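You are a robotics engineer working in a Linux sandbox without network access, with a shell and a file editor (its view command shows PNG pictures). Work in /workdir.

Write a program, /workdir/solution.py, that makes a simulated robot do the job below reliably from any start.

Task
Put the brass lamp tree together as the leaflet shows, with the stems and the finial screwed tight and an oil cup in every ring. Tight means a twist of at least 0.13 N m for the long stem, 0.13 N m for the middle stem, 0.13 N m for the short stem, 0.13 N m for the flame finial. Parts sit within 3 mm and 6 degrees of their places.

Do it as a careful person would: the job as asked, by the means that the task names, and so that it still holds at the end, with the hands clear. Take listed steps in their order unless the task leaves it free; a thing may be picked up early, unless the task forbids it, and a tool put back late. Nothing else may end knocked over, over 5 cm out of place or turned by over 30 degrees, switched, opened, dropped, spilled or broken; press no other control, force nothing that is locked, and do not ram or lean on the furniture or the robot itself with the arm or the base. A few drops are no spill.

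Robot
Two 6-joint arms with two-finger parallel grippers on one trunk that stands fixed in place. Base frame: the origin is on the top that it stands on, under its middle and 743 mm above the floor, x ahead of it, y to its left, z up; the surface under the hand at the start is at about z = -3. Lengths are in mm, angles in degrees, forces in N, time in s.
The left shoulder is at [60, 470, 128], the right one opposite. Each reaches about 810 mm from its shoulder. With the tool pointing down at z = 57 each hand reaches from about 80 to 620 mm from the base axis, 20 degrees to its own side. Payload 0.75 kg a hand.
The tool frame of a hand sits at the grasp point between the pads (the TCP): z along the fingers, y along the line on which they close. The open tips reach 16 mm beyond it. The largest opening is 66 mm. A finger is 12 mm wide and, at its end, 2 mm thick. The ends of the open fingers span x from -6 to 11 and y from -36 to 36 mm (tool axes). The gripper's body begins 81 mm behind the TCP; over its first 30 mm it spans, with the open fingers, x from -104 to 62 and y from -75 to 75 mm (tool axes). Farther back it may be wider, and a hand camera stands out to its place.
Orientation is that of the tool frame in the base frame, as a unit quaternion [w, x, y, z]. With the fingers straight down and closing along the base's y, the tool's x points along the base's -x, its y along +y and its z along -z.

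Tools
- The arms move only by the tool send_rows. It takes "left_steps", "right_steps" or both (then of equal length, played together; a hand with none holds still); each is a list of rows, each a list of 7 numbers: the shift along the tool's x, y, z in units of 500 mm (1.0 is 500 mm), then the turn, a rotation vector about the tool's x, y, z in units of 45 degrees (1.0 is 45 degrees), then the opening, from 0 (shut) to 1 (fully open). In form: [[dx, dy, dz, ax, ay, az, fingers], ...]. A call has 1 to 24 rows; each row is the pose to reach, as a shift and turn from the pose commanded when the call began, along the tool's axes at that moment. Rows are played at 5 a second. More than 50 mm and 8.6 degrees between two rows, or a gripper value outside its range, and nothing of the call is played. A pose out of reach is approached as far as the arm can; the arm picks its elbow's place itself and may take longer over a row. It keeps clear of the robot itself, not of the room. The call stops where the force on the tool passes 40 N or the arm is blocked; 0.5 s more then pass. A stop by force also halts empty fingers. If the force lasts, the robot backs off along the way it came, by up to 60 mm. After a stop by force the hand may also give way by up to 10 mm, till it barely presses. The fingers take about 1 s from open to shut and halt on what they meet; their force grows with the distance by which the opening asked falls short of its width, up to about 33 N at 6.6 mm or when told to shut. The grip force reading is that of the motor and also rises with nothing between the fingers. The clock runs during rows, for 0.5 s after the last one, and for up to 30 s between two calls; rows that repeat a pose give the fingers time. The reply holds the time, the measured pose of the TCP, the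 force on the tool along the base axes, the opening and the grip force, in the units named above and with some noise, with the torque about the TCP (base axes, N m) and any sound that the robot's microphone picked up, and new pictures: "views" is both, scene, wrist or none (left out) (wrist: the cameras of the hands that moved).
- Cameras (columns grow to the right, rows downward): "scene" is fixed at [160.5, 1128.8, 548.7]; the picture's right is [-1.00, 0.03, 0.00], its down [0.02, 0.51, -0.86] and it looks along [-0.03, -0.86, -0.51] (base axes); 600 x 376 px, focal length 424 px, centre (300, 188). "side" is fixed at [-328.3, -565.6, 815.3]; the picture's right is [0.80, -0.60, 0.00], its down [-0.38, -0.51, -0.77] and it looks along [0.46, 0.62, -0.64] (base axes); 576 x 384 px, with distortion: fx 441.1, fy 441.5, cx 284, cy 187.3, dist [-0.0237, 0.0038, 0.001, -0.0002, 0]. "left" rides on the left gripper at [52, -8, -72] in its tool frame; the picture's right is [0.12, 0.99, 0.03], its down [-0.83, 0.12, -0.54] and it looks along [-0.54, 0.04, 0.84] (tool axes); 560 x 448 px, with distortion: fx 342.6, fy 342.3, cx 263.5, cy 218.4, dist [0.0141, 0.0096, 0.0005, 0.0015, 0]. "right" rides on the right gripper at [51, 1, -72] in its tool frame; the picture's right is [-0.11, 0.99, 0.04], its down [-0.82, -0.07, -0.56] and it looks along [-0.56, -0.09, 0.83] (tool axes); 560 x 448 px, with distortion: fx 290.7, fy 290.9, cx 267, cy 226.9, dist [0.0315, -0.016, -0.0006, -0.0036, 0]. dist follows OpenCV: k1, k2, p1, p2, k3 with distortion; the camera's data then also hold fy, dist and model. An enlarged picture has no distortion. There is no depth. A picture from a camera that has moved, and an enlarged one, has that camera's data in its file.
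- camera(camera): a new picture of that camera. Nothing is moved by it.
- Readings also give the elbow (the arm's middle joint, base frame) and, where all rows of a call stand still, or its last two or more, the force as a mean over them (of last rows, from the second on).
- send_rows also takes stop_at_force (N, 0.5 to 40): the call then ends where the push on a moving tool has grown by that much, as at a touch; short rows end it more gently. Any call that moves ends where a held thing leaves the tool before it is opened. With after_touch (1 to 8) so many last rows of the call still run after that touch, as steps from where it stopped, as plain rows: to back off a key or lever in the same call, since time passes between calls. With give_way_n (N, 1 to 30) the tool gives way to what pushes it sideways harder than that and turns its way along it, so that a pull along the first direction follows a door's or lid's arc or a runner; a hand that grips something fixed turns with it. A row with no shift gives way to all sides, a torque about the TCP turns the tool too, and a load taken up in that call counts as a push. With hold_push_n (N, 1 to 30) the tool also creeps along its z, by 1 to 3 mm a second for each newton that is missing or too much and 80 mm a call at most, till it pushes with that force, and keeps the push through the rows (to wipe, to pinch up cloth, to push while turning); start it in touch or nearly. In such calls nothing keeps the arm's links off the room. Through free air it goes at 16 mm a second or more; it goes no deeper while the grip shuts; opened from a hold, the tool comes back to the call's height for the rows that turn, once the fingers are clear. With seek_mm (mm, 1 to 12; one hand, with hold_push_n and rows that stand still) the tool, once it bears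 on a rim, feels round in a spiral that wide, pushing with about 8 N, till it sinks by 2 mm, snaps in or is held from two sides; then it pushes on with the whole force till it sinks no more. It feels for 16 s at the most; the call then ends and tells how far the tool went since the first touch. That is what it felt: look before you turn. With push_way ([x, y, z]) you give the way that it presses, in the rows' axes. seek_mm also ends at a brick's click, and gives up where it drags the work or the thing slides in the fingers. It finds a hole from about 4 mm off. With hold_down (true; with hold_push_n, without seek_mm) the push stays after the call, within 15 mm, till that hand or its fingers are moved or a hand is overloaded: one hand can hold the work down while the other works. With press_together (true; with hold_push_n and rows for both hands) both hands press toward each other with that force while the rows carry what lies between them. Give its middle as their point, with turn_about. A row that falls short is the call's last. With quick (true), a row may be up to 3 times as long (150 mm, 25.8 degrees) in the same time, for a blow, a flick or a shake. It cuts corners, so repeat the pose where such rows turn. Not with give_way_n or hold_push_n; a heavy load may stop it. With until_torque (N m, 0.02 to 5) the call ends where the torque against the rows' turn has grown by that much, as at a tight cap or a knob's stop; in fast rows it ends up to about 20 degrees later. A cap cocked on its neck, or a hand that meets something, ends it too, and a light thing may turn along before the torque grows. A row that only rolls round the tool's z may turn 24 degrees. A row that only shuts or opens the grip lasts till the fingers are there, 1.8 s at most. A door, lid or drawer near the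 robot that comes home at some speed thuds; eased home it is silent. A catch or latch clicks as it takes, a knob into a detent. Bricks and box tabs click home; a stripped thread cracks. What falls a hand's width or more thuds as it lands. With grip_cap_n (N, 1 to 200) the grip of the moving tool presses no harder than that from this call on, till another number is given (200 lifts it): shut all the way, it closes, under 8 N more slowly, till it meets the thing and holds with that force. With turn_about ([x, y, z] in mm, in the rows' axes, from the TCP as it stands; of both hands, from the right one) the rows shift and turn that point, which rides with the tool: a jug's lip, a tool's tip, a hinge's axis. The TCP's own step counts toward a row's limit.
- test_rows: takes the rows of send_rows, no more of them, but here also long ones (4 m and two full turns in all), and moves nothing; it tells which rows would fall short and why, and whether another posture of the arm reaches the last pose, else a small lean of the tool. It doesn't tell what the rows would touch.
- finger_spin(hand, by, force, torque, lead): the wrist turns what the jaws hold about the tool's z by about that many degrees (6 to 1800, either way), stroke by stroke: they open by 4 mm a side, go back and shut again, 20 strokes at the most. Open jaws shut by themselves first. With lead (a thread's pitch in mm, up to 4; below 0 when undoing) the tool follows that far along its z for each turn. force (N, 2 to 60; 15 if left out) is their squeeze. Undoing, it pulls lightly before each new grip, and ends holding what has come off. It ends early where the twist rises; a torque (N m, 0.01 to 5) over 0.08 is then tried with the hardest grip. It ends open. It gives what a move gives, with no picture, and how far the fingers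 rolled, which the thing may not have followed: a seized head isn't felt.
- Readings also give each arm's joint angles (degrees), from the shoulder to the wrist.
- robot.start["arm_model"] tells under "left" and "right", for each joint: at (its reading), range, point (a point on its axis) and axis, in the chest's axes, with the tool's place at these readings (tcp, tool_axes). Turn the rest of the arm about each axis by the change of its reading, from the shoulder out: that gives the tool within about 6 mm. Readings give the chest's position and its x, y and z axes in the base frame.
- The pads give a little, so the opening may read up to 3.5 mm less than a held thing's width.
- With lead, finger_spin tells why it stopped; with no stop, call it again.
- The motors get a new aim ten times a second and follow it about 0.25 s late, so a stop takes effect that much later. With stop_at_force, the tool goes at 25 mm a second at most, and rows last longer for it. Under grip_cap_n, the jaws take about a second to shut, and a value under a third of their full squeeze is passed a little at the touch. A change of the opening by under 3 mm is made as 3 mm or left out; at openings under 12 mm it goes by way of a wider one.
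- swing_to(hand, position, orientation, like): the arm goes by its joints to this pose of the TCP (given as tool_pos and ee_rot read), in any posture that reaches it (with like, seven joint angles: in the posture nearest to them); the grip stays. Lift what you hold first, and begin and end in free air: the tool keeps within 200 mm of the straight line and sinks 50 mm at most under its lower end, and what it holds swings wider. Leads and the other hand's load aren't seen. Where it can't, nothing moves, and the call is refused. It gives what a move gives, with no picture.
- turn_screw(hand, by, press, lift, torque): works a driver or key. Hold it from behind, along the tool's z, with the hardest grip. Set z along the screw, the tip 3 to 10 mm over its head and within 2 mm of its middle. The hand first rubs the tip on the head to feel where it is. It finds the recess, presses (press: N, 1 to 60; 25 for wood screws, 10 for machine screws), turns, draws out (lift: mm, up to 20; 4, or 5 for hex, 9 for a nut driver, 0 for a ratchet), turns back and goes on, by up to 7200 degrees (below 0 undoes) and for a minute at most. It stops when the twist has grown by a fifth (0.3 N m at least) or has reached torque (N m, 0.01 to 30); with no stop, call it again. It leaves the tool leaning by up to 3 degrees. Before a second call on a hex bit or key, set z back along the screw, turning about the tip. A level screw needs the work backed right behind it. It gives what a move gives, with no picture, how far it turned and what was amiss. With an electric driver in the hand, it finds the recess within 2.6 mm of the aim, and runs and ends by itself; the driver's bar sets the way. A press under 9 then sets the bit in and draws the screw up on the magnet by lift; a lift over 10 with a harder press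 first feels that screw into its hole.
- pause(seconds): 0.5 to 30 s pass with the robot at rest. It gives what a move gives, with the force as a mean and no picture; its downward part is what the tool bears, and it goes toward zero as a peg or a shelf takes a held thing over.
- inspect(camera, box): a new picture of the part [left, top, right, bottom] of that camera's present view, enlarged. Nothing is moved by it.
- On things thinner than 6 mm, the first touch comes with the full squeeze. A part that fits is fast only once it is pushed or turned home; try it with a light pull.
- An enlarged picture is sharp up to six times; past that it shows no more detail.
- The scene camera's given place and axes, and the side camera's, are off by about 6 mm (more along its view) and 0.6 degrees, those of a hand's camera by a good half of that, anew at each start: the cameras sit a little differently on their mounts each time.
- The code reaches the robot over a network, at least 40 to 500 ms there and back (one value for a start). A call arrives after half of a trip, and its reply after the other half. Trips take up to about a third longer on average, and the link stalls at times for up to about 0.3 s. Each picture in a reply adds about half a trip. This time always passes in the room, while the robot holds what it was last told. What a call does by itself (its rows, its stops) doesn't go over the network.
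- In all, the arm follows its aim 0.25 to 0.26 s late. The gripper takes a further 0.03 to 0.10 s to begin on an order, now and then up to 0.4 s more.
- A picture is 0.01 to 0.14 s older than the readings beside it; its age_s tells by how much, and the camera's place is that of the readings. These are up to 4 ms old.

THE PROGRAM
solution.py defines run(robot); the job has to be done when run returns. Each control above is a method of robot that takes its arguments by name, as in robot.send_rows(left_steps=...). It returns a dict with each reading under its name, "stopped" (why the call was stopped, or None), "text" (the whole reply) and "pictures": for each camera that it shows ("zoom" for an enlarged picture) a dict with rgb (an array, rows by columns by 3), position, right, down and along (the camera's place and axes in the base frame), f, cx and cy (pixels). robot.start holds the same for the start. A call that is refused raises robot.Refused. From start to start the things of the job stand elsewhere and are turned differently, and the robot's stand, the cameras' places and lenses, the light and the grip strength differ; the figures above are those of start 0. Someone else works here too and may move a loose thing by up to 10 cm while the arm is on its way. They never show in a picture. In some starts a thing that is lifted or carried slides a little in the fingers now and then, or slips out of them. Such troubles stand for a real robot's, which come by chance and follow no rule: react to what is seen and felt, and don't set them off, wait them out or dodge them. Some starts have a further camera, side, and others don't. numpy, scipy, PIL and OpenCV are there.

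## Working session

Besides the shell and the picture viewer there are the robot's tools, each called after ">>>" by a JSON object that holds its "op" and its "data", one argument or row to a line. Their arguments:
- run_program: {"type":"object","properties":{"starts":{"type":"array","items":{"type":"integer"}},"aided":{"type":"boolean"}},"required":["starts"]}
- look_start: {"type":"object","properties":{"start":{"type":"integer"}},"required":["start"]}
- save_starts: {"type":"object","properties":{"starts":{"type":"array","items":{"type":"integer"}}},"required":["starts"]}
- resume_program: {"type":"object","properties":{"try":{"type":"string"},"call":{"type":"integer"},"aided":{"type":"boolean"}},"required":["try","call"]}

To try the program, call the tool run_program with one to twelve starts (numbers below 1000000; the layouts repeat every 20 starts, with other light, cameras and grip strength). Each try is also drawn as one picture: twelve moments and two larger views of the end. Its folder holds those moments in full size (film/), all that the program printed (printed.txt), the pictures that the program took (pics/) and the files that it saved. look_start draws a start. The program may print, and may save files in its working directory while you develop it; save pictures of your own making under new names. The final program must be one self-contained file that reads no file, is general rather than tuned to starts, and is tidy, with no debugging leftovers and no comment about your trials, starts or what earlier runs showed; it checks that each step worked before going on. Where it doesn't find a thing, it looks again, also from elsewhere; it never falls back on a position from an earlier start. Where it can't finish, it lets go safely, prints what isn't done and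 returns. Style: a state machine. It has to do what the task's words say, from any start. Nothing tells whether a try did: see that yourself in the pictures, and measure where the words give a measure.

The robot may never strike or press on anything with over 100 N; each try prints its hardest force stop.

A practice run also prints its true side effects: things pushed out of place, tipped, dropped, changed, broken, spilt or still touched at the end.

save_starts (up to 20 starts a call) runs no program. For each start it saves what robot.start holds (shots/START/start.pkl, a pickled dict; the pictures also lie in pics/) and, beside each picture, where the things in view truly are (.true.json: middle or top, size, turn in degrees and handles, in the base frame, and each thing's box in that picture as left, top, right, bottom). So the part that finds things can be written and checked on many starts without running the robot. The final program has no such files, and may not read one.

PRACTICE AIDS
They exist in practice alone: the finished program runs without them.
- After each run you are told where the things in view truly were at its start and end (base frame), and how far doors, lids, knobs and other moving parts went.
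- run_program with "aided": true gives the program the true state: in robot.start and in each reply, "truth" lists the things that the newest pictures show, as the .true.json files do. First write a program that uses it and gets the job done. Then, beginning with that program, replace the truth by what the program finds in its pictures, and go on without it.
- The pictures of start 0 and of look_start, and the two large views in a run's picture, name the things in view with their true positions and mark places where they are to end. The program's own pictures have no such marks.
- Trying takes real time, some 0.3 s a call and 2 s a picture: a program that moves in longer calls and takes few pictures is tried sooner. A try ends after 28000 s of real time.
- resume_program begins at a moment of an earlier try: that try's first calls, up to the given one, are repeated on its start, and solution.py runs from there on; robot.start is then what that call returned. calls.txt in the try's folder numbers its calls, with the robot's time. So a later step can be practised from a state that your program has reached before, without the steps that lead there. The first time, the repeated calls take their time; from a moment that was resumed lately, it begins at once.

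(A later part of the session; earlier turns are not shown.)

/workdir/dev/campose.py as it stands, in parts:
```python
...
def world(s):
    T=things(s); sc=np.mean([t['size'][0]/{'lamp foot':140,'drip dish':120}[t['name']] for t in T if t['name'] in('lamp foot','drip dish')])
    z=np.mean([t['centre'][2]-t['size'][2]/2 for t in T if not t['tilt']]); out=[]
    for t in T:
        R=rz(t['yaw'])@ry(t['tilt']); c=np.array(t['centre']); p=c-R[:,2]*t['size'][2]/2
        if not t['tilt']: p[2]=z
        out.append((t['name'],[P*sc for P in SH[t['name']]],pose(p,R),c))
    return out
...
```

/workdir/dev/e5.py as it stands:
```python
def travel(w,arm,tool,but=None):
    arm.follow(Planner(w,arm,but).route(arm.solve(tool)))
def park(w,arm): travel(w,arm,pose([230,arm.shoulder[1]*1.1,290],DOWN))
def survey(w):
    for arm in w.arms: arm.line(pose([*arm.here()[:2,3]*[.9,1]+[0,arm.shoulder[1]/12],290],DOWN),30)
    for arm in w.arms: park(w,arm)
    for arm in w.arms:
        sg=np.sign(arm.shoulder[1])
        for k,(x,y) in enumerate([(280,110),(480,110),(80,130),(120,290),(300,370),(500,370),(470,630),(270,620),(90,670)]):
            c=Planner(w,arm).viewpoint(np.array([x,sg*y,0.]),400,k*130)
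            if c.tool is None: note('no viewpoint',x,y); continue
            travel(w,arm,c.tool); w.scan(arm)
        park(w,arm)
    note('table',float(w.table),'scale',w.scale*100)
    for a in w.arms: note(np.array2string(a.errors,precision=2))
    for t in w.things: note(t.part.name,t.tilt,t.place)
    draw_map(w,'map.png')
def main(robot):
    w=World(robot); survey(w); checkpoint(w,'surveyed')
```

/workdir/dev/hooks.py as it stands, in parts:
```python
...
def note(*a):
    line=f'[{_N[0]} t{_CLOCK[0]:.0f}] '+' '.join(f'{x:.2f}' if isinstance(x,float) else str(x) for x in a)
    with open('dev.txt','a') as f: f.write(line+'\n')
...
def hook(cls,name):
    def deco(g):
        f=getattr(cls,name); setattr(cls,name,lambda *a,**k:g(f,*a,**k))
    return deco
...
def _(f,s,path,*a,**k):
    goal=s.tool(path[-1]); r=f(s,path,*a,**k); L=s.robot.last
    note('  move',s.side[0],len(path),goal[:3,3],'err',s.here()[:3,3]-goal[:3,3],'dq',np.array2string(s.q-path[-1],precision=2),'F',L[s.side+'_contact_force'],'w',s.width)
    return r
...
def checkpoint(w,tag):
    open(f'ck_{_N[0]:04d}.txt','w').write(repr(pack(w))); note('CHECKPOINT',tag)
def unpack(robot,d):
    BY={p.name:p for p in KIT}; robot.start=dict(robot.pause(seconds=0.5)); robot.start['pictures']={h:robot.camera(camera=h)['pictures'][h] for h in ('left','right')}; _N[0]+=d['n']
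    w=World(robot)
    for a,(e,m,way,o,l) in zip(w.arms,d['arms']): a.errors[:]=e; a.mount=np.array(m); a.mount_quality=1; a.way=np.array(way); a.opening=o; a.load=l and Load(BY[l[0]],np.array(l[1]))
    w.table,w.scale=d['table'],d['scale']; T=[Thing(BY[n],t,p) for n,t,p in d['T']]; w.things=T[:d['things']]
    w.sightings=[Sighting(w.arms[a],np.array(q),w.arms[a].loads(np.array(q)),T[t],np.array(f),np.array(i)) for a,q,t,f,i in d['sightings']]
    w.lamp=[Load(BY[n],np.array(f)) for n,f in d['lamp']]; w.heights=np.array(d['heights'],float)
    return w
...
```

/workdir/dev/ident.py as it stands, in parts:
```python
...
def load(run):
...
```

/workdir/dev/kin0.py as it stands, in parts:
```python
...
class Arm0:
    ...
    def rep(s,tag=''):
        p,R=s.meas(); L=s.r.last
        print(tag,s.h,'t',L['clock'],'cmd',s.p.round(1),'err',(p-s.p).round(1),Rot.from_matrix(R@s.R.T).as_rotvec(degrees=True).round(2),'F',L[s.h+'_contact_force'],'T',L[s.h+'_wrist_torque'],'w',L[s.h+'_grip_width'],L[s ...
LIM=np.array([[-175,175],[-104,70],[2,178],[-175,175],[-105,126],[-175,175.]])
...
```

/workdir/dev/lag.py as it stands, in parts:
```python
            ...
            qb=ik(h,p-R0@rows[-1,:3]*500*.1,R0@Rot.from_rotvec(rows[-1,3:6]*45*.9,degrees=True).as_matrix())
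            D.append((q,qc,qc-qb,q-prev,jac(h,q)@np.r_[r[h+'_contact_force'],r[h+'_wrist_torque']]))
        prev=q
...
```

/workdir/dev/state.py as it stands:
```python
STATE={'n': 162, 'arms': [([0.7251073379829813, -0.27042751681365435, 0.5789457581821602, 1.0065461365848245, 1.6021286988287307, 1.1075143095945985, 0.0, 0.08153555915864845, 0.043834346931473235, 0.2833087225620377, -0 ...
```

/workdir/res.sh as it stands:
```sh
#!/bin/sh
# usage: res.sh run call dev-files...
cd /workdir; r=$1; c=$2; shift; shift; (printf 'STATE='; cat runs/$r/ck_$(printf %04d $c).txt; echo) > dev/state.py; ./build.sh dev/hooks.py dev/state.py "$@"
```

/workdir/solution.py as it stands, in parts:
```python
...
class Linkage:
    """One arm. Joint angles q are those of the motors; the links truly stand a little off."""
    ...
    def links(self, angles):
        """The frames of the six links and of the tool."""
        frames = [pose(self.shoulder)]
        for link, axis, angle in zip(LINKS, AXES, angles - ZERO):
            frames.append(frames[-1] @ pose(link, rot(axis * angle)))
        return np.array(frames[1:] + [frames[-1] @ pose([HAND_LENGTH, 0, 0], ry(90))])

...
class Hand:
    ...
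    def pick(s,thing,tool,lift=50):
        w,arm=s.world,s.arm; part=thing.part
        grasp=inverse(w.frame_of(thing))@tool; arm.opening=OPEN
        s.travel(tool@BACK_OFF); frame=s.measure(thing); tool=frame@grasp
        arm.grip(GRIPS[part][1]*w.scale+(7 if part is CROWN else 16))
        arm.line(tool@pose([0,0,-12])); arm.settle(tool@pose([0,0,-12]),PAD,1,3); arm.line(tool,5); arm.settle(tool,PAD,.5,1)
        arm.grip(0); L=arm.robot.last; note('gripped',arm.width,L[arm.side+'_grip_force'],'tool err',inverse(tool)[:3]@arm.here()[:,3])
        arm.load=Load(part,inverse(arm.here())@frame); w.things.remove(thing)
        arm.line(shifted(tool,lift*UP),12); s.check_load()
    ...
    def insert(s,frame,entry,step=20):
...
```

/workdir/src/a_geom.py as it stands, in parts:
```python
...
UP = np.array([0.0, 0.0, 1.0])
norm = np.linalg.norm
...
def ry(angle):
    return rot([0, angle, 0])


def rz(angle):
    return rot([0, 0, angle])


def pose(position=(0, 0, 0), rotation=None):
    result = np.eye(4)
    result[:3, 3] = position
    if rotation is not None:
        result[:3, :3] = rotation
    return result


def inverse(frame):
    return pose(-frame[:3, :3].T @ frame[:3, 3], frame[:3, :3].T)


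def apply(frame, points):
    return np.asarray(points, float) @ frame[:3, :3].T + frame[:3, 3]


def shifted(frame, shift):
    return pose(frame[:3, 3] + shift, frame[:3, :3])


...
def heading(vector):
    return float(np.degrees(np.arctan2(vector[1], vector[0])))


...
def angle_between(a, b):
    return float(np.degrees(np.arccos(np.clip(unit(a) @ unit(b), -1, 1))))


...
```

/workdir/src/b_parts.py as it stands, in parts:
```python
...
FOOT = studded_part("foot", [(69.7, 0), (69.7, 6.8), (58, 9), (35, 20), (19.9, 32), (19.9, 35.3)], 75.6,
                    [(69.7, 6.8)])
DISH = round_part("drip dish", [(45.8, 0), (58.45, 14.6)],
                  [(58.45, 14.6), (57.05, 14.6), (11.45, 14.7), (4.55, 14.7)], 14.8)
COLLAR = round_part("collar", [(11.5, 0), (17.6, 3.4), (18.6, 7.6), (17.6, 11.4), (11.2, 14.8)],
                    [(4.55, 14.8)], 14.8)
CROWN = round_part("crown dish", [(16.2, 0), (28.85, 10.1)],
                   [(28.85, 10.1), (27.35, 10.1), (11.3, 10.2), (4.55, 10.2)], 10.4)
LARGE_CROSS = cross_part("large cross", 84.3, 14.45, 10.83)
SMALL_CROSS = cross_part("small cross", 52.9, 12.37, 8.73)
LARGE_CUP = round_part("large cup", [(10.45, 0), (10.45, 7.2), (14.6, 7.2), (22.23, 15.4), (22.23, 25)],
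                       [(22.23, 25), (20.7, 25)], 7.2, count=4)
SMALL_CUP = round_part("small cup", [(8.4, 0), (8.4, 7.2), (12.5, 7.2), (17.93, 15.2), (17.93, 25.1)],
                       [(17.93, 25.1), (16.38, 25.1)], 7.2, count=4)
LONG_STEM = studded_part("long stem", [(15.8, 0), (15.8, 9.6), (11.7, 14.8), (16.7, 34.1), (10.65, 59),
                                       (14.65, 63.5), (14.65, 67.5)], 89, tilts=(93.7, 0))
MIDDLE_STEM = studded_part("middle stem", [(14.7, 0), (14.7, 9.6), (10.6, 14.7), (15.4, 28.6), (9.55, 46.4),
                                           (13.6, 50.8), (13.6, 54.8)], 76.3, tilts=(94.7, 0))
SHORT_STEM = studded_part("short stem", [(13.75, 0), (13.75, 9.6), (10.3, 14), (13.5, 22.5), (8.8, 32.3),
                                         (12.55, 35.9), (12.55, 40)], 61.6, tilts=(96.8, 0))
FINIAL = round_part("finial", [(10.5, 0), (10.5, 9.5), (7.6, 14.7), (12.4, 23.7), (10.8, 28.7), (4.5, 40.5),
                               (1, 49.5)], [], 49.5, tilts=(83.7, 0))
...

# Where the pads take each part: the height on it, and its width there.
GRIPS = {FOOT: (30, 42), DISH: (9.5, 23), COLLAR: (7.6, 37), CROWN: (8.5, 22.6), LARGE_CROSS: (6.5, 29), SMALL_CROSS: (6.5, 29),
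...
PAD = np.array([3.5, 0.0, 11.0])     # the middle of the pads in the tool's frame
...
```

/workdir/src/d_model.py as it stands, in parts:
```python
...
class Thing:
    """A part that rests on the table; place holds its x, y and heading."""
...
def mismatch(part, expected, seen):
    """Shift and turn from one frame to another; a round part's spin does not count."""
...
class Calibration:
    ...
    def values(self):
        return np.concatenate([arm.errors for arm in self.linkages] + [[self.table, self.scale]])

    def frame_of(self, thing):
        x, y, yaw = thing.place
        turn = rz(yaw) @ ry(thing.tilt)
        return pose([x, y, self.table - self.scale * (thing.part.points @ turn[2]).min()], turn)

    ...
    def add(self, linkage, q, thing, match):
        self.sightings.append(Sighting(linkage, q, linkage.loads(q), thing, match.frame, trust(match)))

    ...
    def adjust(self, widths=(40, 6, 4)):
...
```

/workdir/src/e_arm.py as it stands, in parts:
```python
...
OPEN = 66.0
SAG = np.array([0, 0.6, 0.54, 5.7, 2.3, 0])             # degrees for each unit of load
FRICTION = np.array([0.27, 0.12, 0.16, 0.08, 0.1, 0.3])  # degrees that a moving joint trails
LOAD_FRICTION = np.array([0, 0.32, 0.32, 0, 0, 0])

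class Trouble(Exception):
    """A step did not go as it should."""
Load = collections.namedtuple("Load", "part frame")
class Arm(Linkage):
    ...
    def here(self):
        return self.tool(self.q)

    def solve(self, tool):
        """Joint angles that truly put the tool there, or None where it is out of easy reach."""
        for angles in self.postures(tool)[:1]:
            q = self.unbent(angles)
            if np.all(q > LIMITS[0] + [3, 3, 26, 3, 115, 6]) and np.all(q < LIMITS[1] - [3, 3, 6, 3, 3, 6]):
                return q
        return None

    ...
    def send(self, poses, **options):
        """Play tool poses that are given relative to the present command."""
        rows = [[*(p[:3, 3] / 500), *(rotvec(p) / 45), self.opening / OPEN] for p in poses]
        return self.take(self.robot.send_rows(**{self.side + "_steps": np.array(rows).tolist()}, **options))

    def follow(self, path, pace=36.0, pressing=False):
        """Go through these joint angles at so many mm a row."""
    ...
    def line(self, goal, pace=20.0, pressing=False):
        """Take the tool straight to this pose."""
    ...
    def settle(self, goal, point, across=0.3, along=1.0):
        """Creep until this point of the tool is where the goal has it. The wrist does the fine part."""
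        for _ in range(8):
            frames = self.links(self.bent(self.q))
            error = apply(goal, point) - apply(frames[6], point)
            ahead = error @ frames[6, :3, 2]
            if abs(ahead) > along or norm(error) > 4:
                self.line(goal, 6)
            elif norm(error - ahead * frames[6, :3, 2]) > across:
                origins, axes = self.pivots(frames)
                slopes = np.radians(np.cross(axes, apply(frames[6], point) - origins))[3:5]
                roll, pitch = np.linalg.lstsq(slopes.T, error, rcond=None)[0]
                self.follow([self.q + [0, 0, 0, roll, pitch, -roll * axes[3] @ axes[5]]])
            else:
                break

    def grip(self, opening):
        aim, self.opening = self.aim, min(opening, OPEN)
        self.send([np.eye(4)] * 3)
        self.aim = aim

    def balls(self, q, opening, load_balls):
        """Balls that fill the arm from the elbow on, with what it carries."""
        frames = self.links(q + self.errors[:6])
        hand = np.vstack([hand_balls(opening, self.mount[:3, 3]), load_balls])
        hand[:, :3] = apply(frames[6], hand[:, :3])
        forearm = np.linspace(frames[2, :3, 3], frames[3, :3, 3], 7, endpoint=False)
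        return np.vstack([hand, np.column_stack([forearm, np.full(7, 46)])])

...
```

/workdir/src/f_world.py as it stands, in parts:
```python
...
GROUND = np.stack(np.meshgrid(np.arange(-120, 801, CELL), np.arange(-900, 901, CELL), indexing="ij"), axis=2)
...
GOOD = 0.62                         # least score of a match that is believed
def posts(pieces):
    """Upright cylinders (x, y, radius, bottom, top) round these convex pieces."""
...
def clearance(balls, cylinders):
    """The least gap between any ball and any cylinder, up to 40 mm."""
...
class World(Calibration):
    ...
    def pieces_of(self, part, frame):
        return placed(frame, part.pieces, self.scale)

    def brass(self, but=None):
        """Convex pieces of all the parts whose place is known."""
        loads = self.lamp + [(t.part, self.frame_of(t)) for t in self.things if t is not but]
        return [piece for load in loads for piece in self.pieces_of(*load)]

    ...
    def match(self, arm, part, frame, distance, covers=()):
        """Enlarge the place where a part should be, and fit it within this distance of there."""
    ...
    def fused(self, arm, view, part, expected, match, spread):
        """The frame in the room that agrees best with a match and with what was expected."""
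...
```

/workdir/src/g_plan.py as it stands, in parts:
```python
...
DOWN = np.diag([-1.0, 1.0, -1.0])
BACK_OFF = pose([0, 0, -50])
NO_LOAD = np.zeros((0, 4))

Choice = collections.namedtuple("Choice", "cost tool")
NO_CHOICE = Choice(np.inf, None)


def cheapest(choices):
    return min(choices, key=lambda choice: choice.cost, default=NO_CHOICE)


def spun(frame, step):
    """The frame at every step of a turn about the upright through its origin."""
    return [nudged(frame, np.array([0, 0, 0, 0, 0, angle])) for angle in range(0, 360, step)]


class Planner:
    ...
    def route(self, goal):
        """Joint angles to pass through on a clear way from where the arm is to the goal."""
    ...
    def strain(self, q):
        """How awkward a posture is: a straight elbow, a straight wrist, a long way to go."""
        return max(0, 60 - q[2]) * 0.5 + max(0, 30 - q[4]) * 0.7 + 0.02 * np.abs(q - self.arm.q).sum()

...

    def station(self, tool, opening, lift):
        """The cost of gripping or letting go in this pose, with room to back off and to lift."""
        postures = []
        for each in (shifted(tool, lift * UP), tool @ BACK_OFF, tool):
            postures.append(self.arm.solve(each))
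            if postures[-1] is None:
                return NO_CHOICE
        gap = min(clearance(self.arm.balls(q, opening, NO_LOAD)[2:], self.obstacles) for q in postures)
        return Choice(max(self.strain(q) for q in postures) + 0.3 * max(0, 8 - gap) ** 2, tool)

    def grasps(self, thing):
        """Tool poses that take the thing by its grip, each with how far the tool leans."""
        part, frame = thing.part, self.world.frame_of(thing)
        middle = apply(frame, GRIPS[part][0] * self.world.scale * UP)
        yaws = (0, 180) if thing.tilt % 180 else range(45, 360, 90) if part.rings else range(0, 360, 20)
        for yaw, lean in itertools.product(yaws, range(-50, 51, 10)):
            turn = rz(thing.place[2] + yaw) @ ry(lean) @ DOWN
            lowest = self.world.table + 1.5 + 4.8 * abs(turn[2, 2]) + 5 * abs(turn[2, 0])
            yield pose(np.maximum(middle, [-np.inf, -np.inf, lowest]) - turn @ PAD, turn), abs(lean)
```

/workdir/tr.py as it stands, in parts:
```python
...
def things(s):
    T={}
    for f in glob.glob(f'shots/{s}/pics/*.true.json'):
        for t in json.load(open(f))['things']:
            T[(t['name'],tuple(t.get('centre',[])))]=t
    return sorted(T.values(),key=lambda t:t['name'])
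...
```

```bash
cd /workdir && cat > /tmp/st.py <<'E'
import pickle,numpy as np,sys
sys.path.insert(0,'.')
import solution as S
np.set_printoptions(precision=2,suppress=True,linewidth=250,floatmode='fixed',sign=' ')
o=pickle.load(open('runs/009_start5/steps.pkl','rb'))
L=S.Linkage.__new__(S.Linkage); L.shoulder=np.array([60,470,128.])
for j in (2,4):
    r=[x for x in o if x[0]==j]
    p0=L.links(r[0][1])[6][:3,3]
    for x in r[2:]:
        print('%5.2f'%(x[1][j]-r[0][1][j]),x[3]-r[0][3],'cmdP',L.links(x[1])[6][:3,3]-p0,'P',np.array(x[2])-r[0][2])
    print()
E
python3 /tmp/st.py; tail -5 runs/009_start5/calls.txt; grep -c . runs/009_start5/dev.txt; grep TEXT runs/009_start5/dev.txt | head -5
```

```text
 0.00 [ 0.00  0.00  0.02 -0.00 -0.02  0.00] cmdP [ 0.00  0.00  0.00] P [ 0.00  0.00 -0.10]
 0.00 [ 0.00  0.00  0.02 -0.00 -0.02  0.00] cmdP [ 0.00  0.00  0.00] P [ 0.00  0.00 -0.10]
 0.10 [ 0.03 -0.02  0.16 -0.05  0.01  0.04] cmdP [-0.19  0.31 -0.54] P [-0.30  0.60 -0.70]
 0.20 [-0.04 -0.02  0.41  0.04 -0.03 -0.04] cmdP [-0.39  0.63 -1.07] P [-0.90  1.20 -2.00]
 0.30 [-0.04 -0.13  0.64  0.04 -0.15 -0.03] cmdP [-0.58  0.94 -1.61] P [-1.20  1.70 -2.40]
 0.40 [-0.01 -0.19  0.80  0.04 -0.25 -0.00] cmdP [-0.77  1.25 -2.14] P [-1.20  2.10 -2.80]
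 0.50 [-0.02 -0.31  1.05  0.04 -0.38 -0.01] cmdP [-0.97  1.57 -2.68] P [-1.60  2.60 -3.20]
 0.60 [ 0.02 -0.35  1.16 -0.11 -0.50  0.05] cmdP [-1.16  1.89 -3.21] P [-1.80  2.50 -3.50]
 0.70 [-0.01 -0.32  1.20 -0.06 -0.47  0.01] cmdP [-1.36  2.20 -3.74] P [-2.00  2.70 -3.90]
 0.80 [-0.01 -0.39  1.48 -0.07 -0.43  0.02] cmdP [-1.56  2.52 -4.28] P [-2.70  3.80 -4.90]
 0.70 [-0.01 -0.38  1.50 -0.07 -0.45  0.02] cmdP [-1.36  2.20 -3.74] P [-2.70  3.80 -5.00]
 0.60 [-0.03 -0.40  1.52 -0.02 -0.35 -0.01] cmdP [-1.16  1.89 -3.21] P [-2.90  4.20 -5.00]
 0.50 [-0.03 -0.43  1.56 -0.02 -0.36 -0.01] cmdP [-0.97  1.57 -2.68] P [-3.00  4.30 -5.00]
 0.40 [-0.02 -0.40  1.26 -0.02 -0.10 -0.01] cmdP [-0.77  1.25 -2.14] P [-2.80  4.10 -3.70]
 0.30 [-0.02 -0.41  1.13 -0.01  0.05 -0.01] cmdP [-0.58  0.94 -1.61] P [-2.80  4.10 -2.90]
 0.20 [ 0.06 -0.44  1.14 -0.17  0.02  0.08] cmdP [-0.39  0.63 -1.07] P [-2.70  4.10 -2.70]
 0.10 [ 0.04 -0.43  0.97 -0.11  0.02  0.06] cmdP [-0.19  0.31 -0.54] P [-2.30  3.60 -1.90]
 0.00 [ 0.04 -0.43  0.97 -0.11  0.02  0.06] cmdP [ 0.00  0.00  0.00] P [-2.30  3.60 -1.90]
-0.10 [-0.00 -0.41  0.61 -0.00  0.05 -0.00] cmdP [ 0.19 -0.31  0.54] P [-1.60  2.50 -0.20]
-0.20 [ 0.01 -0.33  0.48 -0.00  0.11  0.01] cmdP [ 0.38 -0.62  1.08] P [-1.30  2.20 -0.10]
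-0.30 [ 0.00 -0.42  0.55 -0.00 -0.13  0.01] cmdP [ 0.58 -0.93  1.61] P [-1.10  1.80  0.20]
-0.40 [ 0.00 -0.42  0.55 -0.00 -0.13  0.01] cmdP [ 0.77 -1.24  2.15] P [-1.10  1.80  0.20]
-0.50 [ 0.00 -0.42  0.25 -0.05  0.07  0.00] cmdP [ 0.96 -1.55  2.69] P [-1.00  1.30  1.80]
-0.60 [ 0.01 -0.38  0.08  0.00  0.05  0.00] cmdP [ 1.15 -1.86  3.23] P [-0.40  0.80  2.40]
-0.70 [ 0.02 -0.37  0.07  0.00  0.05  0.01] cmdP [ 1.34 -2.16  3.78] P [-0.30  0.80  2.40]
-0.80 [-0.04 -0.35 -0.06  0.11  0.10 -0.05] cmdP [ 1.53 -2.47  4.32] P [-0.20  0.50  2.90]
-0.90 [ 0.02 -0.39 -0.38  0.01  0.26  0.12] cmdP [ 1.71 -2.78  4.86] P [ 0.20  0.00  4.90]
-1.00 [ 0.02 -0.39 -0.40  0.01  0.28  0.12] cmdP [ 1.90 -3.08  5.40] P [ 0.20  0.00  5.00]
-1.00 [ 0.02 -0.39 -0.40  0.01  0.28  0.12] cmdP [ 1.90 -3.08  5.40] P [ 0.20  0.00  5.00]
-1.00 [ 0.02 -0.39 -0.40  0.01  0.28  0.12] cmdP [ 1.90 -3.08  5.40] P [ 0.20  0.00  5.00]
-1.00 [ 0.02 -0.39 -0.40  0.01  0.28  0.12] cmdP [ 1.90 -3.08  5.40] P [ 0.20  0.00  5.00]
-0.70 [ 0.03 -0.40 -0.38 -0.04  0.17  0.14] cmdP [ 1.34 -2.16  3.78] P [ 0.30 -0.30  5.00]
-0.40 [ 0.03 -0.43 -0.26 -0.04 -0.17  0.14] cmdP [ 0.77 -1.24  2.15] P [ 0.70 -0.90  4.60]
-0.10 [-0.01 -0.39  0.06  0.06 -0.07 -0.02] cmdP [ 0.19 -0.31  0.54] P [-0.10  0.40  2.60]
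 0.20 [ 0.03 -0.38  0.10 -0.05 -0.08  0.03] cmdP [-0.39  0.63 -1.07] P [-0.20  0.50  2.30]
 0.50 [-0.03 -0.46  0.77 -0.00 -0.32 -0.02] cmdP [-0.97  1.57 -2.68] P [-1.40  1.90 -0.70]
 0.80 [-0.00 -0.37  1.19 -0.01 -0.31  0.01] cmdP [-1.56  2.52 -4.28] P [-2.10  3.30 -3.50]
 0.20 [ 0.00 -0.46  1.20 -0.01 -0.48  0.02] cmdP [-0.39  0.63 -1.07] P [-1.80  2.90 -2.90]
-0.40 [-0.01 -0.41  0.40  0.10 -0.04 -0.02] cmdP [ 0.77 -1.24  2.15] P [-0.70  1.70  0.90]
-1.00 [-0.00 -0.42 -0.44  0.12  0.04  0.09] cmdP [ 1.90 -3.08  5.40] P [ 0.90 -0.70  5.40]

 0.00 [ 0.00  0.00  0.00  0.00  0.00  0.00] cmdP [ 0.00  0.00  0.00] P [ 0.00  0.00  0.00]
 0.00 [ 0.00  0.00  0.00  0.00  0.00  0.00] cmdP [ 0.00  0.00  0.00] P [ 0.00  0.00  0.00]
 0.06 [ 0.00  0.00  0.00  0.00  0.00  0.00] cmdP [-0.11  0.18 -0.00] P [ 0.00  0.00  0.00]
 0.12 [ 0.00  0.00  0.00  0.00  0.00  0.00] cmdP [-0.22  0.36 -0.01] P [ 0.00  0.00  0.00]
 0.18 [ 0.00  0.00  0.00  0.00  0.00  0.00] cmdP [-0.33  0.53 -0.01] P [ 0.00  0.00  0.00]
 0.24 [ 0.00  0.00  0.00  0.00  0.00  0.00] cmdP [-0.44  0.71 -0.02] P [ 0.00  0.00  0.00]
 0.30 [ 0.02  0.01 -0.01 -0.00  0.26  0.02] cmdP [-0.55  0.89 -0.02] P [-0.30  0.80  0.00]
 0.36 [ 0.02  0.01 -0.01 -0.00  0.26  0.02] cmdP [-0.66  1.07 -0.02] P [-0.30  0.80  0.00]
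 0.42 [ 0.02  0.01 -0.01 -0.00  0.26  0.02] cmdP [-0.77  1.24 -0.03] P [-0.30  0.80  0.00]
 0.48 [ 0.02  0.01 -0.01 -0.00  0.26  0.02] cmdP [-0.88  1.42 -0.03] P [-0.30  0.80  0.00]
 0.42 [ 0.02  0.01 -0.01 -0.00  0.26  0.02] cmdP [-0.77  1.24 -0.03] P [-0.30  0.80  0.00]
 0.36 [ 0.02  0.01 -0.01 -0.00  0.26  0.02] cmdP [-0.66  1.07 -0.02] P [-0.30  0.80  0.00]
 0.30 [ 0.02  0.01 -0.01 -0.00  0.26  0.02] cmdP [-0.55  0.89 -0.02] P [-0.30  0.80  0.00]
 0.24 [ 0.02  0.01 -0.01 -0.00  0.26  0.02] cmdP [-0.44  0.71 -0.02] P [-0.30  0.80  0.00]
 0.18 [ 0.02  0.01 -0.01 -0.00  0.26  0.02] cmdP [-0.33  0.53 -0.01] P [-0.30  0.80  0.00]
 0.12 [ 0.02  0.01 -0.01 -0.00  0.26  0.02] cmdP [-0.22  0.36 -0.01] P [-0.30  0.80  0.00]
 0.06 [ 0.00  0.04 -0.05  0.04  0.37  0.00] cmdP [-0.11  0.18 -0.00] P [-0.40  1.00  0.00]
 0.00 [-0.00  0.01 -0.01  0.04  0.36 -0.00] cmdP [ 0.00  0.00  0.00] P [-0.50  1.10  0.00]
-0.06 [-0.00  0.01 -0.01  0.04  0.36 -0.00] cmdP [ 0.11 -0.18  0.00] P [-0.50  1.10  0.00]
-0.12 [ 0.01 -0.06  0.08  0.20  0.13 -0.00] cmdP [ 0.22 -0.36  0.01] P [ 0.20  1.10  0.00]
-0.18 [ 0.02 -0.05  0.06  0.20  0.14  0.01] cmdP [ 0.33 -0.53  0.02] P [ 0.30  1.10  0.00]
-0.24 [-0.02 -0.01 -0.00  0.00 -0.24 -0.02] cmdP [ 0.44 -0.71  0.02] P [ 0.30 -0.80  0.10]
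-0.30 [-0.03  0.01 -0.03  0.00 -0.23 -0.03] cmdP [ 0.55 -0.89  0.03] P [ 0.30 -0.90  0.10]
-0.36 [-0.03  0.01 -0.03  0.00 -0.23 -0.03] cmdP [ 0.66 -1.07  0.03] P [ 0.30 -0.90  0.10]
-0.42 [-0.03  0.01 -0.03  0.00 -0.23 -0.03] cmdP [ 0.77 -1.24  0.04] P [ 0.30 -0.90  0.10]
-0.48 [-0.02 -0.01 -0.00  0.00 -0.24 -0.02] cmdP [ 0.88 -1.42  0.04] P [ 0.30 -0.80  0.10]
-0.54 [-0.03  0.01 -0.03  0.00 -0.23 -0.03] cmdP [ 0.99 -1.60  0.05] P [ 0.30 -0.90  0.10]
-0.60 [-0.03  0.01 -0.03  0.00 -0.23 -0.03] cmdP [ 1.10 -1.78  0.06] P [ 0.30 -0.90  0.10]
-0.60 [-0.03  0.01 -0.03  0.00 -0.23 -0.03] cmdP [ 1.10 -1.78  0.06] P [ 0.30 -0.90  0.10]
-0.60 [-0.03  0.01 -0.03  0.00 -0.23 -0.03] cmdP [ 1.10 -1.78  0.06] P [ 0.30 -0.90  0.10]
-0.60 [-0.03  0.01 -0.03  0.00 -0.23 -0.03] cmdP [ 1.10 -1.78  0.06] P [ 0.30 -0.90  0.10]
-0.42 [-0.03  0.01 -0.03  0.00 -0.23 -0.03] cmdP [ 0.77 -1.24  0.04] P [ 0.30 -0.90  0.10]
-0.24 [-0.04  0.02 -0.05  0.00 -0.23 -0.04] cmdP [ 0.44 -0.71  0.02] P [ 0.30 -1.00  0.10]
-0.06 [-0.01 -0.02  0.01 -0.04 -0.35 -0.01] cmdP [ 0.11 -0.18  0.00] P [ 0.40 -1.10  0.10]
 0.12 [ 0.04 -0.07  0.11 -0.15 -0.10  0.05] cmdP [-0.22  0.36 -0.01] P [-0.30  0.00 -0.10]
 0.30 [ 0.04 -0.07  0.11 -0.15 -0.10  0.05] cmdP [-0.55  0.89 -0.02] P [-0.30  0.00 -0.10]
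 0.48 [-0.01 -0.03  0.08 -0.11  0.25 -0.00] cmdP [-0.88  1.42 -0.03] P [-1.00  0.80 -0.20]
 0.12 [-0.03  0.02 -0.01  0.05  0.09 -0.03] cmdP [-0.22  0.36 -0.01] P [-0.20  0.20 -0.10]
-0.24 [ 0.00  0.05 -0.05  0.05  0.10 -0.00] cmdP [ 0.44 -0.71  0.02] P [ 0.10  0.20 -0.10]
-0.60 [-0.03  0.01  0.02  0.11 -0.60 -0.03] cmdP [ 1.10 -1.78  0.06] P [ 1.20 -1.60 -0.20]

372 463.0 s send_rows
373 464.0 s send_rows
374 464.9 s send_rows
375 465.9 s send_rows
376 466.9 s send_rows
2
```

```bash
cd /workdir
python3 - <<'E'
import re
p='src/e_arm.py'; s=open(p).read()
s=s.replace("np.array([0.27, 0.12, 0.16, 0.08, 0.1, 0.3])  #","np.array([0.27, 0.12, 0.1, 0.04, 0.04, 0.3])  #")
s=s.replace("LOAD_FRICTION = np.array([0, 0.32, 0.32, 0, 0, 0])","LOAD_FRICTION = np.array([0, 0.32, 0.28, 0, 0, 0])")
s=s.replace("""                self.follow([self.q + [0, 0, 0, roll, pitch, -roll * axes[3] @ axes[5]]])
""","""                goal_q = self.q + [0, 0, 0, roll, pitch, -roll * axes[3] @ axes[5]]
                step = inverse(self.links(self.q)[6]) @ self.links(goal_q)[6]
                self.send([step @ pose(rotation=rz(-self.way[5])), step])
""")
open(p,'w').write(s)
p='src/b_parts.py'; s=open(p).read()
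a=s.index("# Where the pads take"); b=s.index("PAD = ")
s=s[:a]+'''# Where the pads take each part: the height on it, its width there, and how far the tool may lean.
Grip = collections.namedtuple("Grip", "height width lean")
GRIPS = {FOOT: Grip(32, 40, 20), DISH: Grip(9.5, 23, 40), COLLAR: Grip(7.6, 37, 50), CROWN: Grip(8.5, 22.6, 30),
         LARGE_CROSS: Grip(6.5, 29, 20), SMALL_CROSS: Grip(6.5, 29, 20),
         LARGE_CUP: Grip(20, 44.5, 50), SMALL_CUP: Grip(20, 36, 50),
         LONG_STEM: Grip(34, 33.4, 50), MIDDLE_STEM: Grip(28.6, 31, 50), SHORT_STEM: Grip(22.5, 27, 50),
         FINIAL: Grip(23.7, 25, 50)}
# The same for screwing, with the part on the axis of the wrist.
SCREWED = {LONG_STEM: Grip(61, 29.3, 0), MIDDLE_STEM: Grip(48, 27.2, 0), SHORT_STEM: Grip(34, 25, 0),
           FINIAL: Grip(19, 25, 0)}
'''+s[b:]
open(p,'w').write(s)
p='src/g_plan.py'; s=open(p).read()
a=s.index("    def station(")
s=s[:a]+'''    def station(self, tool, opening, lift):
        """The cost of gripping or letting go in this pose, with room to back off and to lift."""
        postures = []
        for each in (shifted(tool, lift * UP), tool @ pose([0, 0, -lift]), tool):
            postures.append(self.arm.solve(each))
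            if postures[-1] is None:
                return np.inf
        gap = min(clearance(self.arm.balls(q, opening, NO_LOAD)[2:], self.obstacles) for q in postures)
        return max(self.strain(q) for q in postures) + 0.3 * max(0, 8 - gap) ** 2

    def grasps(self, thing, grip):
        """The cheapest tool pose for each way in which the thing can lie in the hand."""
        frame, best = self.world.frame_of(thing), {}
        middle = apply(frame, grip.height * self.world.scale * UP)
        yaws = (0, 180) if thing.tilt % 180 else range(45, 360, 90) if thing.part.rings else range(0, 360, 20)
        for yaw, lean in itertools.product(yaws, range(-grip.lean, grip.lean + 1, 5 if thing.tilt else 10)):
            turn = rz(thing.place[2] + yaw) @ ry(lean) @ DOWN
            lowest = self.world.table + 1.5 + 4.8 * abs(turn[2, 2]) + 5 * abs(turn[2, 0])
            tool = pose(np.maximum(middle, [-np.inf, -np.inf, lowest]) - turn @ (PAD if grip.lean else PAD * UP), turn)
            cost = self.station(tool, grip.width + 16, 50) + (0 if thing.tilt else 0.3 * abs(lean))
            key = tuple(np.rint(frame[:3, 2] @ turn * 50))
            best[key] = cheapest([best.get(key, NO_CHOICE), Choice(cost, tool)])
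        return best.values()

    def move(self, thing, grip, targets, lift):
        """The cheapest way to take the thing to one of the targets, which are choices of its frame."""
        best, back = NO_MOVE, inverse(self.world.frame_of(thing))
        for take, target in sorted(itertools.product(self.grasps(thing, grip), targets),
                                   key=lambda pair: pair[0].cost + pair[1].cost):
            if take.cost + target.cost + 3 > min(best.cost, TOO_COSTLY):
                break
            cost = take.cost + target.cost + self.station(target.frame @ back @ take.frame, grip.width + 16, lift)
            best = cheapest([best, Move(cost, self.arm, thing, grip, back @ take.frame, target.frame)])
        return best


'''
s=s.replace('''Choice = collections.namedtuple("Choice", "cost tool")
NO_CHOICE = Choice(np.inf, None)
''','''TOO_COSTLY = 200

Choice = collections.namedtuple("Choice", "cost frame")
NO_CHOICE = Choice(np.inf, None)
Move = collections.namedtuple("Move", "cost arm thing grip grasp target")   # grasp: the tool in the part's frame
NO_MOVE = Move(np.inf, *[None] * 5)
''')
open(p,'w').write(s)
E
sed -i 's/c\.tool/c.frame/g' dev/e5.py
cat > dev/e6.py <<'E'
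class Hand:
    def __init__(s,w,arm): s.world,s.arm=w,arm
    def travel(s,tool):
        s.arm.follow(Planner(s.world,s.arm).route(s.arm.solve(tool)))
    def park(s): s.travel(pose([230,s.arm.shoulder[1]*1.1,290],DOWN))
    def measure(s,thing):
        w,arm=s.world,s.arm
        view,m=w.match(arm,thing.part,w.frame_of(thing),12)
        if m.quality<GOOD: raise Trouble('lost')
        w.add(arm,view.q,thing,m); w.adjust()
        return w.fused(arm,view,thing.part,w.frame_of(thing),m,(10,10,.7,.2,.2,20))
    def check_load(s,distance=5):
        w,arm=s.world,s.arm; part,frame=arm.load
        view,m=w.match(arm,part,arm.here()@frame,distance)
        if m.quality<0.5: raise Trouble('load')
        tool=arm.tool(view.q)
        arm.load=Load(part,inverse(tool)@w.fused(arm,view,part,tool@frame,m,(5,5,5,5,5,5)))
        note('in hand',apply(arm.load.frame,GRIPS[part][0]*w.scale*UP),'axis',arm.load.frame[:3,2]*57.3,'w',arm.width)
    def pick(s,move):
        w,arm=s.world,s.arm; thing=move.thing; part=thing.part; note('PICK',arm.side,part.name,float(move.cost),'lean',angle_between((w.frame_of(thing)@move.grasp)[:3,2],-UP),'to',move.target[:3,3])
        arm.opening=OPEN
        s.travel(w.frame_of(thing)@move.grasp@BACK_OFF); frame=s.measure(thing); tool=frame@move.grasp
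        arm.grip(move.grip.width*w.scale+(7 if part is CROWN else 16))
        arm.line(tool@pose([0,0,-14])); arm.settle(tool@pose([0,0,-14]),PAD,1,3); arm.line(tool,5); arm.settle(tool,PAD,.6,1.2)
        arm.grip(0); L=arm.robot.last; note('gripped',arm.width,L[arm.side+'_grip_force'],'tool err',inverse(tool)[:3]@arm.here()[:,3])
        arm.load=Load(part,inverse(arm.here())@frame); w.things.remove(thing)
        arm.line(shifted(tool,50*UP),12); s.check_load()
    def see(s,k,distance=6):
        w,arm=s.world,s.arm; part,frame=w.lamp[k]
        covers=[p for l in w.lamp[k+1:] for p in w.pieces_of(*l)]
        if arm.load: covers+=w.pieces_of(arm.load.part,arm.here()@arm.load.frame)
        view,m=w.match(arm,part,frame,distance,covers)
        if m.quality>0.5: w.lamp[k]=Load(part,w.fused(arm,view,part,frame,m,(5,5,3,.2,.2,5)))
        return w.lamp[k].frame
    def rep(s,tag,frame):
        f=s.arm.here()@s.arm.load.frame; L=s.arm.robot.last; note(tag,mismatch(DISH,frame,f),'F',L.get(s.arm.side+'_contact_force'),'T',L.get(s.arm.side+'_wrist_torque'),s.arm.width)
    def holding(s,frame,rise=0.): return shifted(frame@inverse(s.arm.load.frame),rise*UP)
    def let_go(s):
        arm=s.arm; part=arm.load.part; arm.load=None; tool=arm.here(); arm.aim=arm.aim
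        arm.grip(arm.width+(8 if part is CROWN else 16)); arm.line(tool@pose([0,0,-55]),12); arm.grip(OPEN)
    def set_down(s,frame):
        w,arm=s.world,s.arm; part=arm.load.part
        s.travel(s.holding(frame,40)); s.check_load(); arm.line(s.holding(frame,6)); arm.line(s.holding(frame,-2),3,True); s.rep('set',frame)
        f=arm.here()@arm.load.frame; t=Thing(part,0,[*f[:2,3],heading(f[:3,0])]); w.things.append(t); s.let_go(); s.measure(t); return t
    def approach(s,frame,entry):
        w,arm=s.world,s.arm
        s.travel(s.holding(frame,entry+25)); s.check_load(); g=s.holding(frame,entry+3); arm.line(g,8); arm.settle(g,arm.load.frame[:3,3],.4,1.5); s.rep('above',frame)
def find(w,part): return min((t for t in w.things if t.part is part),key=lambda t:norm(t.place[:2]-[300,300]))
def on(w,k):
    part,frame=w.lamp[k]; return pose(frame[:3,3]+part.seat*w.scale*UP)
def free_spots(w,thing,near):
    P=posts(w.brass(thing)); out=[]
    for p in GROUND.reshape(-1,2):
        if p[0]>80 and norm(p)>150 and min(norm(P[:,:2]-p,axis=1)-P[:,2])>thing.part.radius+25: out.append((norm(p-near),p))
    return [Choice(d/10,f) for d,p in sorted(out,key=lambda o:o[0])[:30:3] for f in spun(pose([*p,w.table]),20)]
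@hook(Arm,'send')
def _(f,s,poses,**k):
    a=s.here(); r=f(s,poses,**k)
    if len(poses)==2: note('  fine',poses[1][:3,3],'got',(inverse(a)@s.here())[:3,3])
    return r
E
cat > dev/e9.py <<'E'
def main(robot):
    w=unpack(robot,STATE); L,R=[Hand(w,a) for a in w.arms]; L.park()
    t=find(w,LONG_STEM); m=Planner(w,R.arm,t).move(t,GRIPS[LONG_STEM],free_spots(w,t,[170,20]),40)
    R.pick(m); t=R.set_down(m.target); R.park(); checkpoint(w,'stood')
    m=Planner(w,L.arm,t).move(t,SCREWED[LONG_STEM],[Choice(0,f) for f in spun(on(w,2),20)],40)
    L.pick(m); entry=10.7*w.scale; L.approach(m.target,entry); checkpoint(w,'above')
    arm=L.arm
    for d in range(5): arm.line(shifted(arm.tool(arm.aim),-2*UP),2,True); L.rep('down',m.target)
    for k in range(4):
        r=arm.take(robot.finger_spin(hand='left',by=900,lead=1.5,torque=0.16)); L.rep('spun',m.target); note(r['text'][:900] if k==0 else '',r['stopped'],list(r))
E
./res.sh 008_start5 162 dev/e6.py dev/e9.py
```

```text
(no output)
```

>>> {"op": "resume_program", "data": {
  "try": "008_start5",
  "call": 162
}}

```text
start 5: the program crashed; ended at 297 s after 19 calls; force stops 1, the hardest at 40 N; side effects: lt long stem is still touched; lt dish is still touched; picture: runs/010_start5/film.png
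truly, at the start (base frame, mm): lamp foot middle [272.0, 103.0, 37.0], turned -103.0 degrees; drip dish middle [252.0, 267.0, 6.0], turned -171.0 degrees; lamp collar middle [365.0, 54.0, 6.0], turned -11.0 degrees; large lamp cross middle [297.0, 447.0, 4.0], turned -12.0 degrees; large oil cup middle [310.0, -243.0, 12.0], turned -4.0 degrees; large oil cup middle [391.0, 652.0, 12.0], turned 80.0 degrees; large oil cup middle [106.0, -307.0, 12.0], turned -3.0 degrees; large oil cup middle [414.0, 214.0, 12.0], turned -10.0 degrees; small lamp cross middle [163.0, -77.0, 4.0], turned -96.0 degrees; small oil cup middle [304.0, -46.0, 12.0], turned 73.0 degrees; small oil cup middle [372.0, -201.0, 12.0], turned 103.0 degrees; small oil cup middle [-36.0, -79.0, 12.0], turned -48.0 degrees; small oil cup middle [105.0, -181.0, 12.0], turned -34.0 degrees; crown dish middle [167.0, -361.0, 4.0], turned -177.0 degrees; long stem middle [387.0, -115.0, 15.0], turned -25.0 degrees; middle stem middle [79.0, 68.0, 13.0], turned -116.0 degrees
truly, at the end (base frame, mm): lamp foot middle [272.0, 103.0, 36.0], turned -103.0 degrees; drip dish middle [272.0, 103.0, 44.0], turned 178.0 degrees; lamp collar middle [272.0, 103.0, 59.0], turned -18.0 degrees; large lamp cross middle [297.0, 447.0, 4.0], turned -12.0 degrees; large oil cup middle [310.0, -243.0, 12.0], turned -4.0 degrees; large oil cup middle [391.0, 652.0, 12.0], turned 80.0 degrees; large oil cup middle [106.0, -307.0, 12.0], turned -3.0 degrees; large oil cup middle [414.0, 214.0, 12.0], turned -10.0 degrees; small lamp cross middle [163.0, -77.0, 4.0], turned -96.0 degrees; small oil cup middle [304.0, -46.0, 12.0], turned 73.0 degrees; small oil cup middle [372.0, -201.0, 12.0], turned 103.0 degrees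; small oil cup middle [-36.0, -79.0, 12.0], turned -48.0 degrees; small oil cup middle [105.0, -181.0, 12.0], turned -34.0 degrees; crown dish middle [167.0, -361.0, 4.0], turned -177.0 degrees; long stem middle [165.0, 31.0, 81.0], turned -21.0 degrees; middle stem middle [79.0, 68.0, 13.0], turned -116.0 degrees
Traceback (most recent call last):
  File "solution.py", line 1076, in run
    try: main(Spy(robot))
         ~~~~^^^^^^^^^^^^
  File "solution.py", line 1143, in main
    R.pick(m); t=R.set_down(m.target); R.park(); checkpoint(w,'stood')
                 ~~~~~~~~~~^^^^^^^^^^
  File "solution.py", line 1122, in set_down
    s.travel(s.holding(frame,40)); s.check_load(); arm.line(s.holding(frame,6)); arm.line(s.holding(frame,-2),3,True); s.rep('set',frame)
                                                   ~~~~~~~~^^^^^^^^^^^^^^^^^^^^
  File "solution.py", line 645, in line
    self.follow([q for q in path if q is not None], pace, pressing)
    ~~~~~~~~~~~^^^^^^^^^^^^^^^^^^^^^^^^^^^^^^^^^^^^^^^^^^^^^^^^^^^^
  File "solution.py", line 1034, in <lambda>
    f=getattr(cls,name); setattr(cls,name,lambda *a,**k:g(f,*a,**k))
                                                        ~^^^^^^^^^^
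  File "solution.py", line 1051, in _
    goal=s.tool(path[-1]); r=f(s,path,*a,**k); L=s.robot.last
                             ~^^^^^^^^^^^^^^^
  File "solution.py", line 632, in follow
    raise Trouble(f"the {self.side} arm was stopped: {reply['stopped']}")
<run_path>.Trouble: the right arm was stopped: stopped in row 5 (right hand): the force on the tool passed its limit at 40 N (the readings are from after the stop); the commanded pose is now the measured one
```

```bash
cd /workdir && grep -v "  move" runs/010_start5/dev.txt | cut -c1-520
```

```text
[166 t264] PICK right long stem 871.56 lean 0.00 to [160.   40.   -2.4]
[168 t270] match right long stem 0.94 at [346.1 -89.7  16.6] off [ 0.1 -0.  -0.2 -0.1 -0.1 -0.3]
[171 t276]   fine [ 0.4 -2.3 -0. ] got [ 0.  -1.5  0.7]
[173 t279]   fine [ 0.3  0.7 -0. ] got [-0.5 -1.6  2.6]
[175 t282] gripped 32.90 27.40 tool err [-0.3  0.3 -0.3]
[177 t285] match right long stem 0.96 at [344.2 -91.4  62.3] off [ 0.5  0.1  0.2 -0.1 -0.1 -0. ]
[177 t285] in hand [ 3.6 -0.1 10.9] axis [-57.2   0.6   3.5] w 32.90
[180 t295] match right long stem 0.92 at [161.4  41.8  39.3] off [ 0.2  2.4 -1.6  3.5 -1.8  0. ]
[180 t295] in hand [ 5.3 -0.1 11.5] axis [-57.    4.5   4. ] w 32.90
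[181 t297] TEXT send_rows stops so far: 1, the hardest at 40 N | stopped in row 5 (right hand): the force on the tool passed its limit at 40 N (the readings are from after the stop); the commanded pose is now the measured one
[181 t297] Traceback (most recent call last):
  File "solution.py", line 1076, in run
    try: main(Spy(robot))
         ~~~~^^^^^^^^^^^^
  File "solution.py", line 1143, in main
    R.pick(m); t=R.set_down(m.target); R.park(); checkpoint(w,'stood')
                 ~~~~~~~~~~^^^^^^^^^^
  File "solution.py", line 1122, in set_down
    s.travel(s.holding(frame,40)); s.check_load(); arm.line(s.holding(frame,6)); arm.line(s.holding(frame,-2),3,True); s.rep('set',frame)
                                                   ~~~~~~~~^^^^^^^^^^^^^^^^^^^^
  File "solution.py", line 645, in line
    self.follow([q for q in path if q is not None], pace, pressing)
    ~~~~~~~~~~~^^^^^^^^^^^^^^^^^^^^^^^^^^^^^^^^^^^^^^^^^^^^^^^^^^^^
  File "solution.py", line 1034, in <lambda>
    f=getattr(cls,name); setattr(cls,name,lambda *a,**k:g(f,*a,**k))
                                                        ~^^^^^^^^^^
  File "solution.py", line 1051, in _
    goal=s.tool(path[-1]); r=f(s,path,*a,**k); L=s.robot.last
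                             ~^^^^^^^^^^^^^^^
  File "solution.py", line 632, in follow
    raise Trouble(f"the {self.side} arm was stopped: {reply['stopped']}")
<run_path>.Trouble: the right arm was stopped: stopped in row 5 (right hand): the force on the tool passed its limit at 40 N (the readings are from after the stop); the commanded pose is now the measured one

[181 t297] END real 25.51 cpu 2.31
```

```bash
cd /workdir && grep -E "move|fine" runs/010_start5/dev.txt | cut -c1-220; cat runs/010_start5/calls.txt | sed -n 160,182p | tr '\n' ';'
```

```text
[166 t264]   move l 1 [230. 517. 290.] err [ 3.1 -2.  -1. ] dq [-1.11  0.28  0.02  0.22 -0.49 -0.8 ] F [5.6, -0.8, 4.9] w 65.90
[167 t270]   move r 2 [ 380.2 -105.    75.4] err [-4.8  2.   2.1] dq [ 0.6  -0.34  0.16 -0.04  0.33  0.27] F [-8.8, -9.3, 0.0] w 65.90
[170 t274]   move r 3 [ 380.3 -105.1   39.3] err [1.5 1.8 0.3] dq [-0.06  0.21 -0.44  0.19 -0.09 -0.06] F [0.4, 1.5, 3.6] w 48.80
[171 t276]   fine [ 0.4 -2.3 -0. ] got [ 0.  -1.5  0.7]
[172 t278]   move r 1 [ 380.3 -105.1   25.3] err [-0.  -0.8  0.8] dq [-0.13 -0.02 -0.15  0.2   0.41 -0.03] F [2.1, 1.2, 4.2] w 48.80
[173 t279]   fine [ 0.3  0.7 -0. ] got [-0.5 -1.6  2.6]
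[174 t281]   move r 1 [ 380.3 -105.1   25.3] err [ 0.1 -0.2  0.2] dq [-0.13 -0.   -0.03  0.3   0.08  0.07] F [-5.8, -9.1, -1.6] w 48.80
[176 t285]   move r 4 [ 380.3 -105.1   75.3] err [-1.4 -1.  -4. ] dq [ 0.05  0.26  0.35 -0.   -0.11 -0.25] F [0.3, -0.3, -10.5] w 32.90
[179 t295]   move r 3 [170.4  36.2  74.5] err [1.1 1.8 1.7] dq [-0.03 -0.28 -0.14 -0.03 -0.5   0.24] F [-7.1, -12.4, 1.9] w 32.90
160 255.4 s send_rows;161 257.0 s send_rows;162 257.3 s inspect;163 258.6 s pause;164 258.9 s camera;165 259.3 s camera;166 263.9 s send_rows;167 270.4 s send_rows;168 270.7 s inspect;169 272.4 s send_rows;170 274.4 s send_rows;171 275.6 s send_rows;172 277.7 s send_rows;173 278.9 s send_rows;174 280.7 s send_rows;175 282.4 s send_rows;176 285.0 s send_rows;177 285.2 s inspect;178 290.1 s send_rows;179 294.9 s send_rows;180 295.1 s inspect;181 297.0 s send_rows;
```

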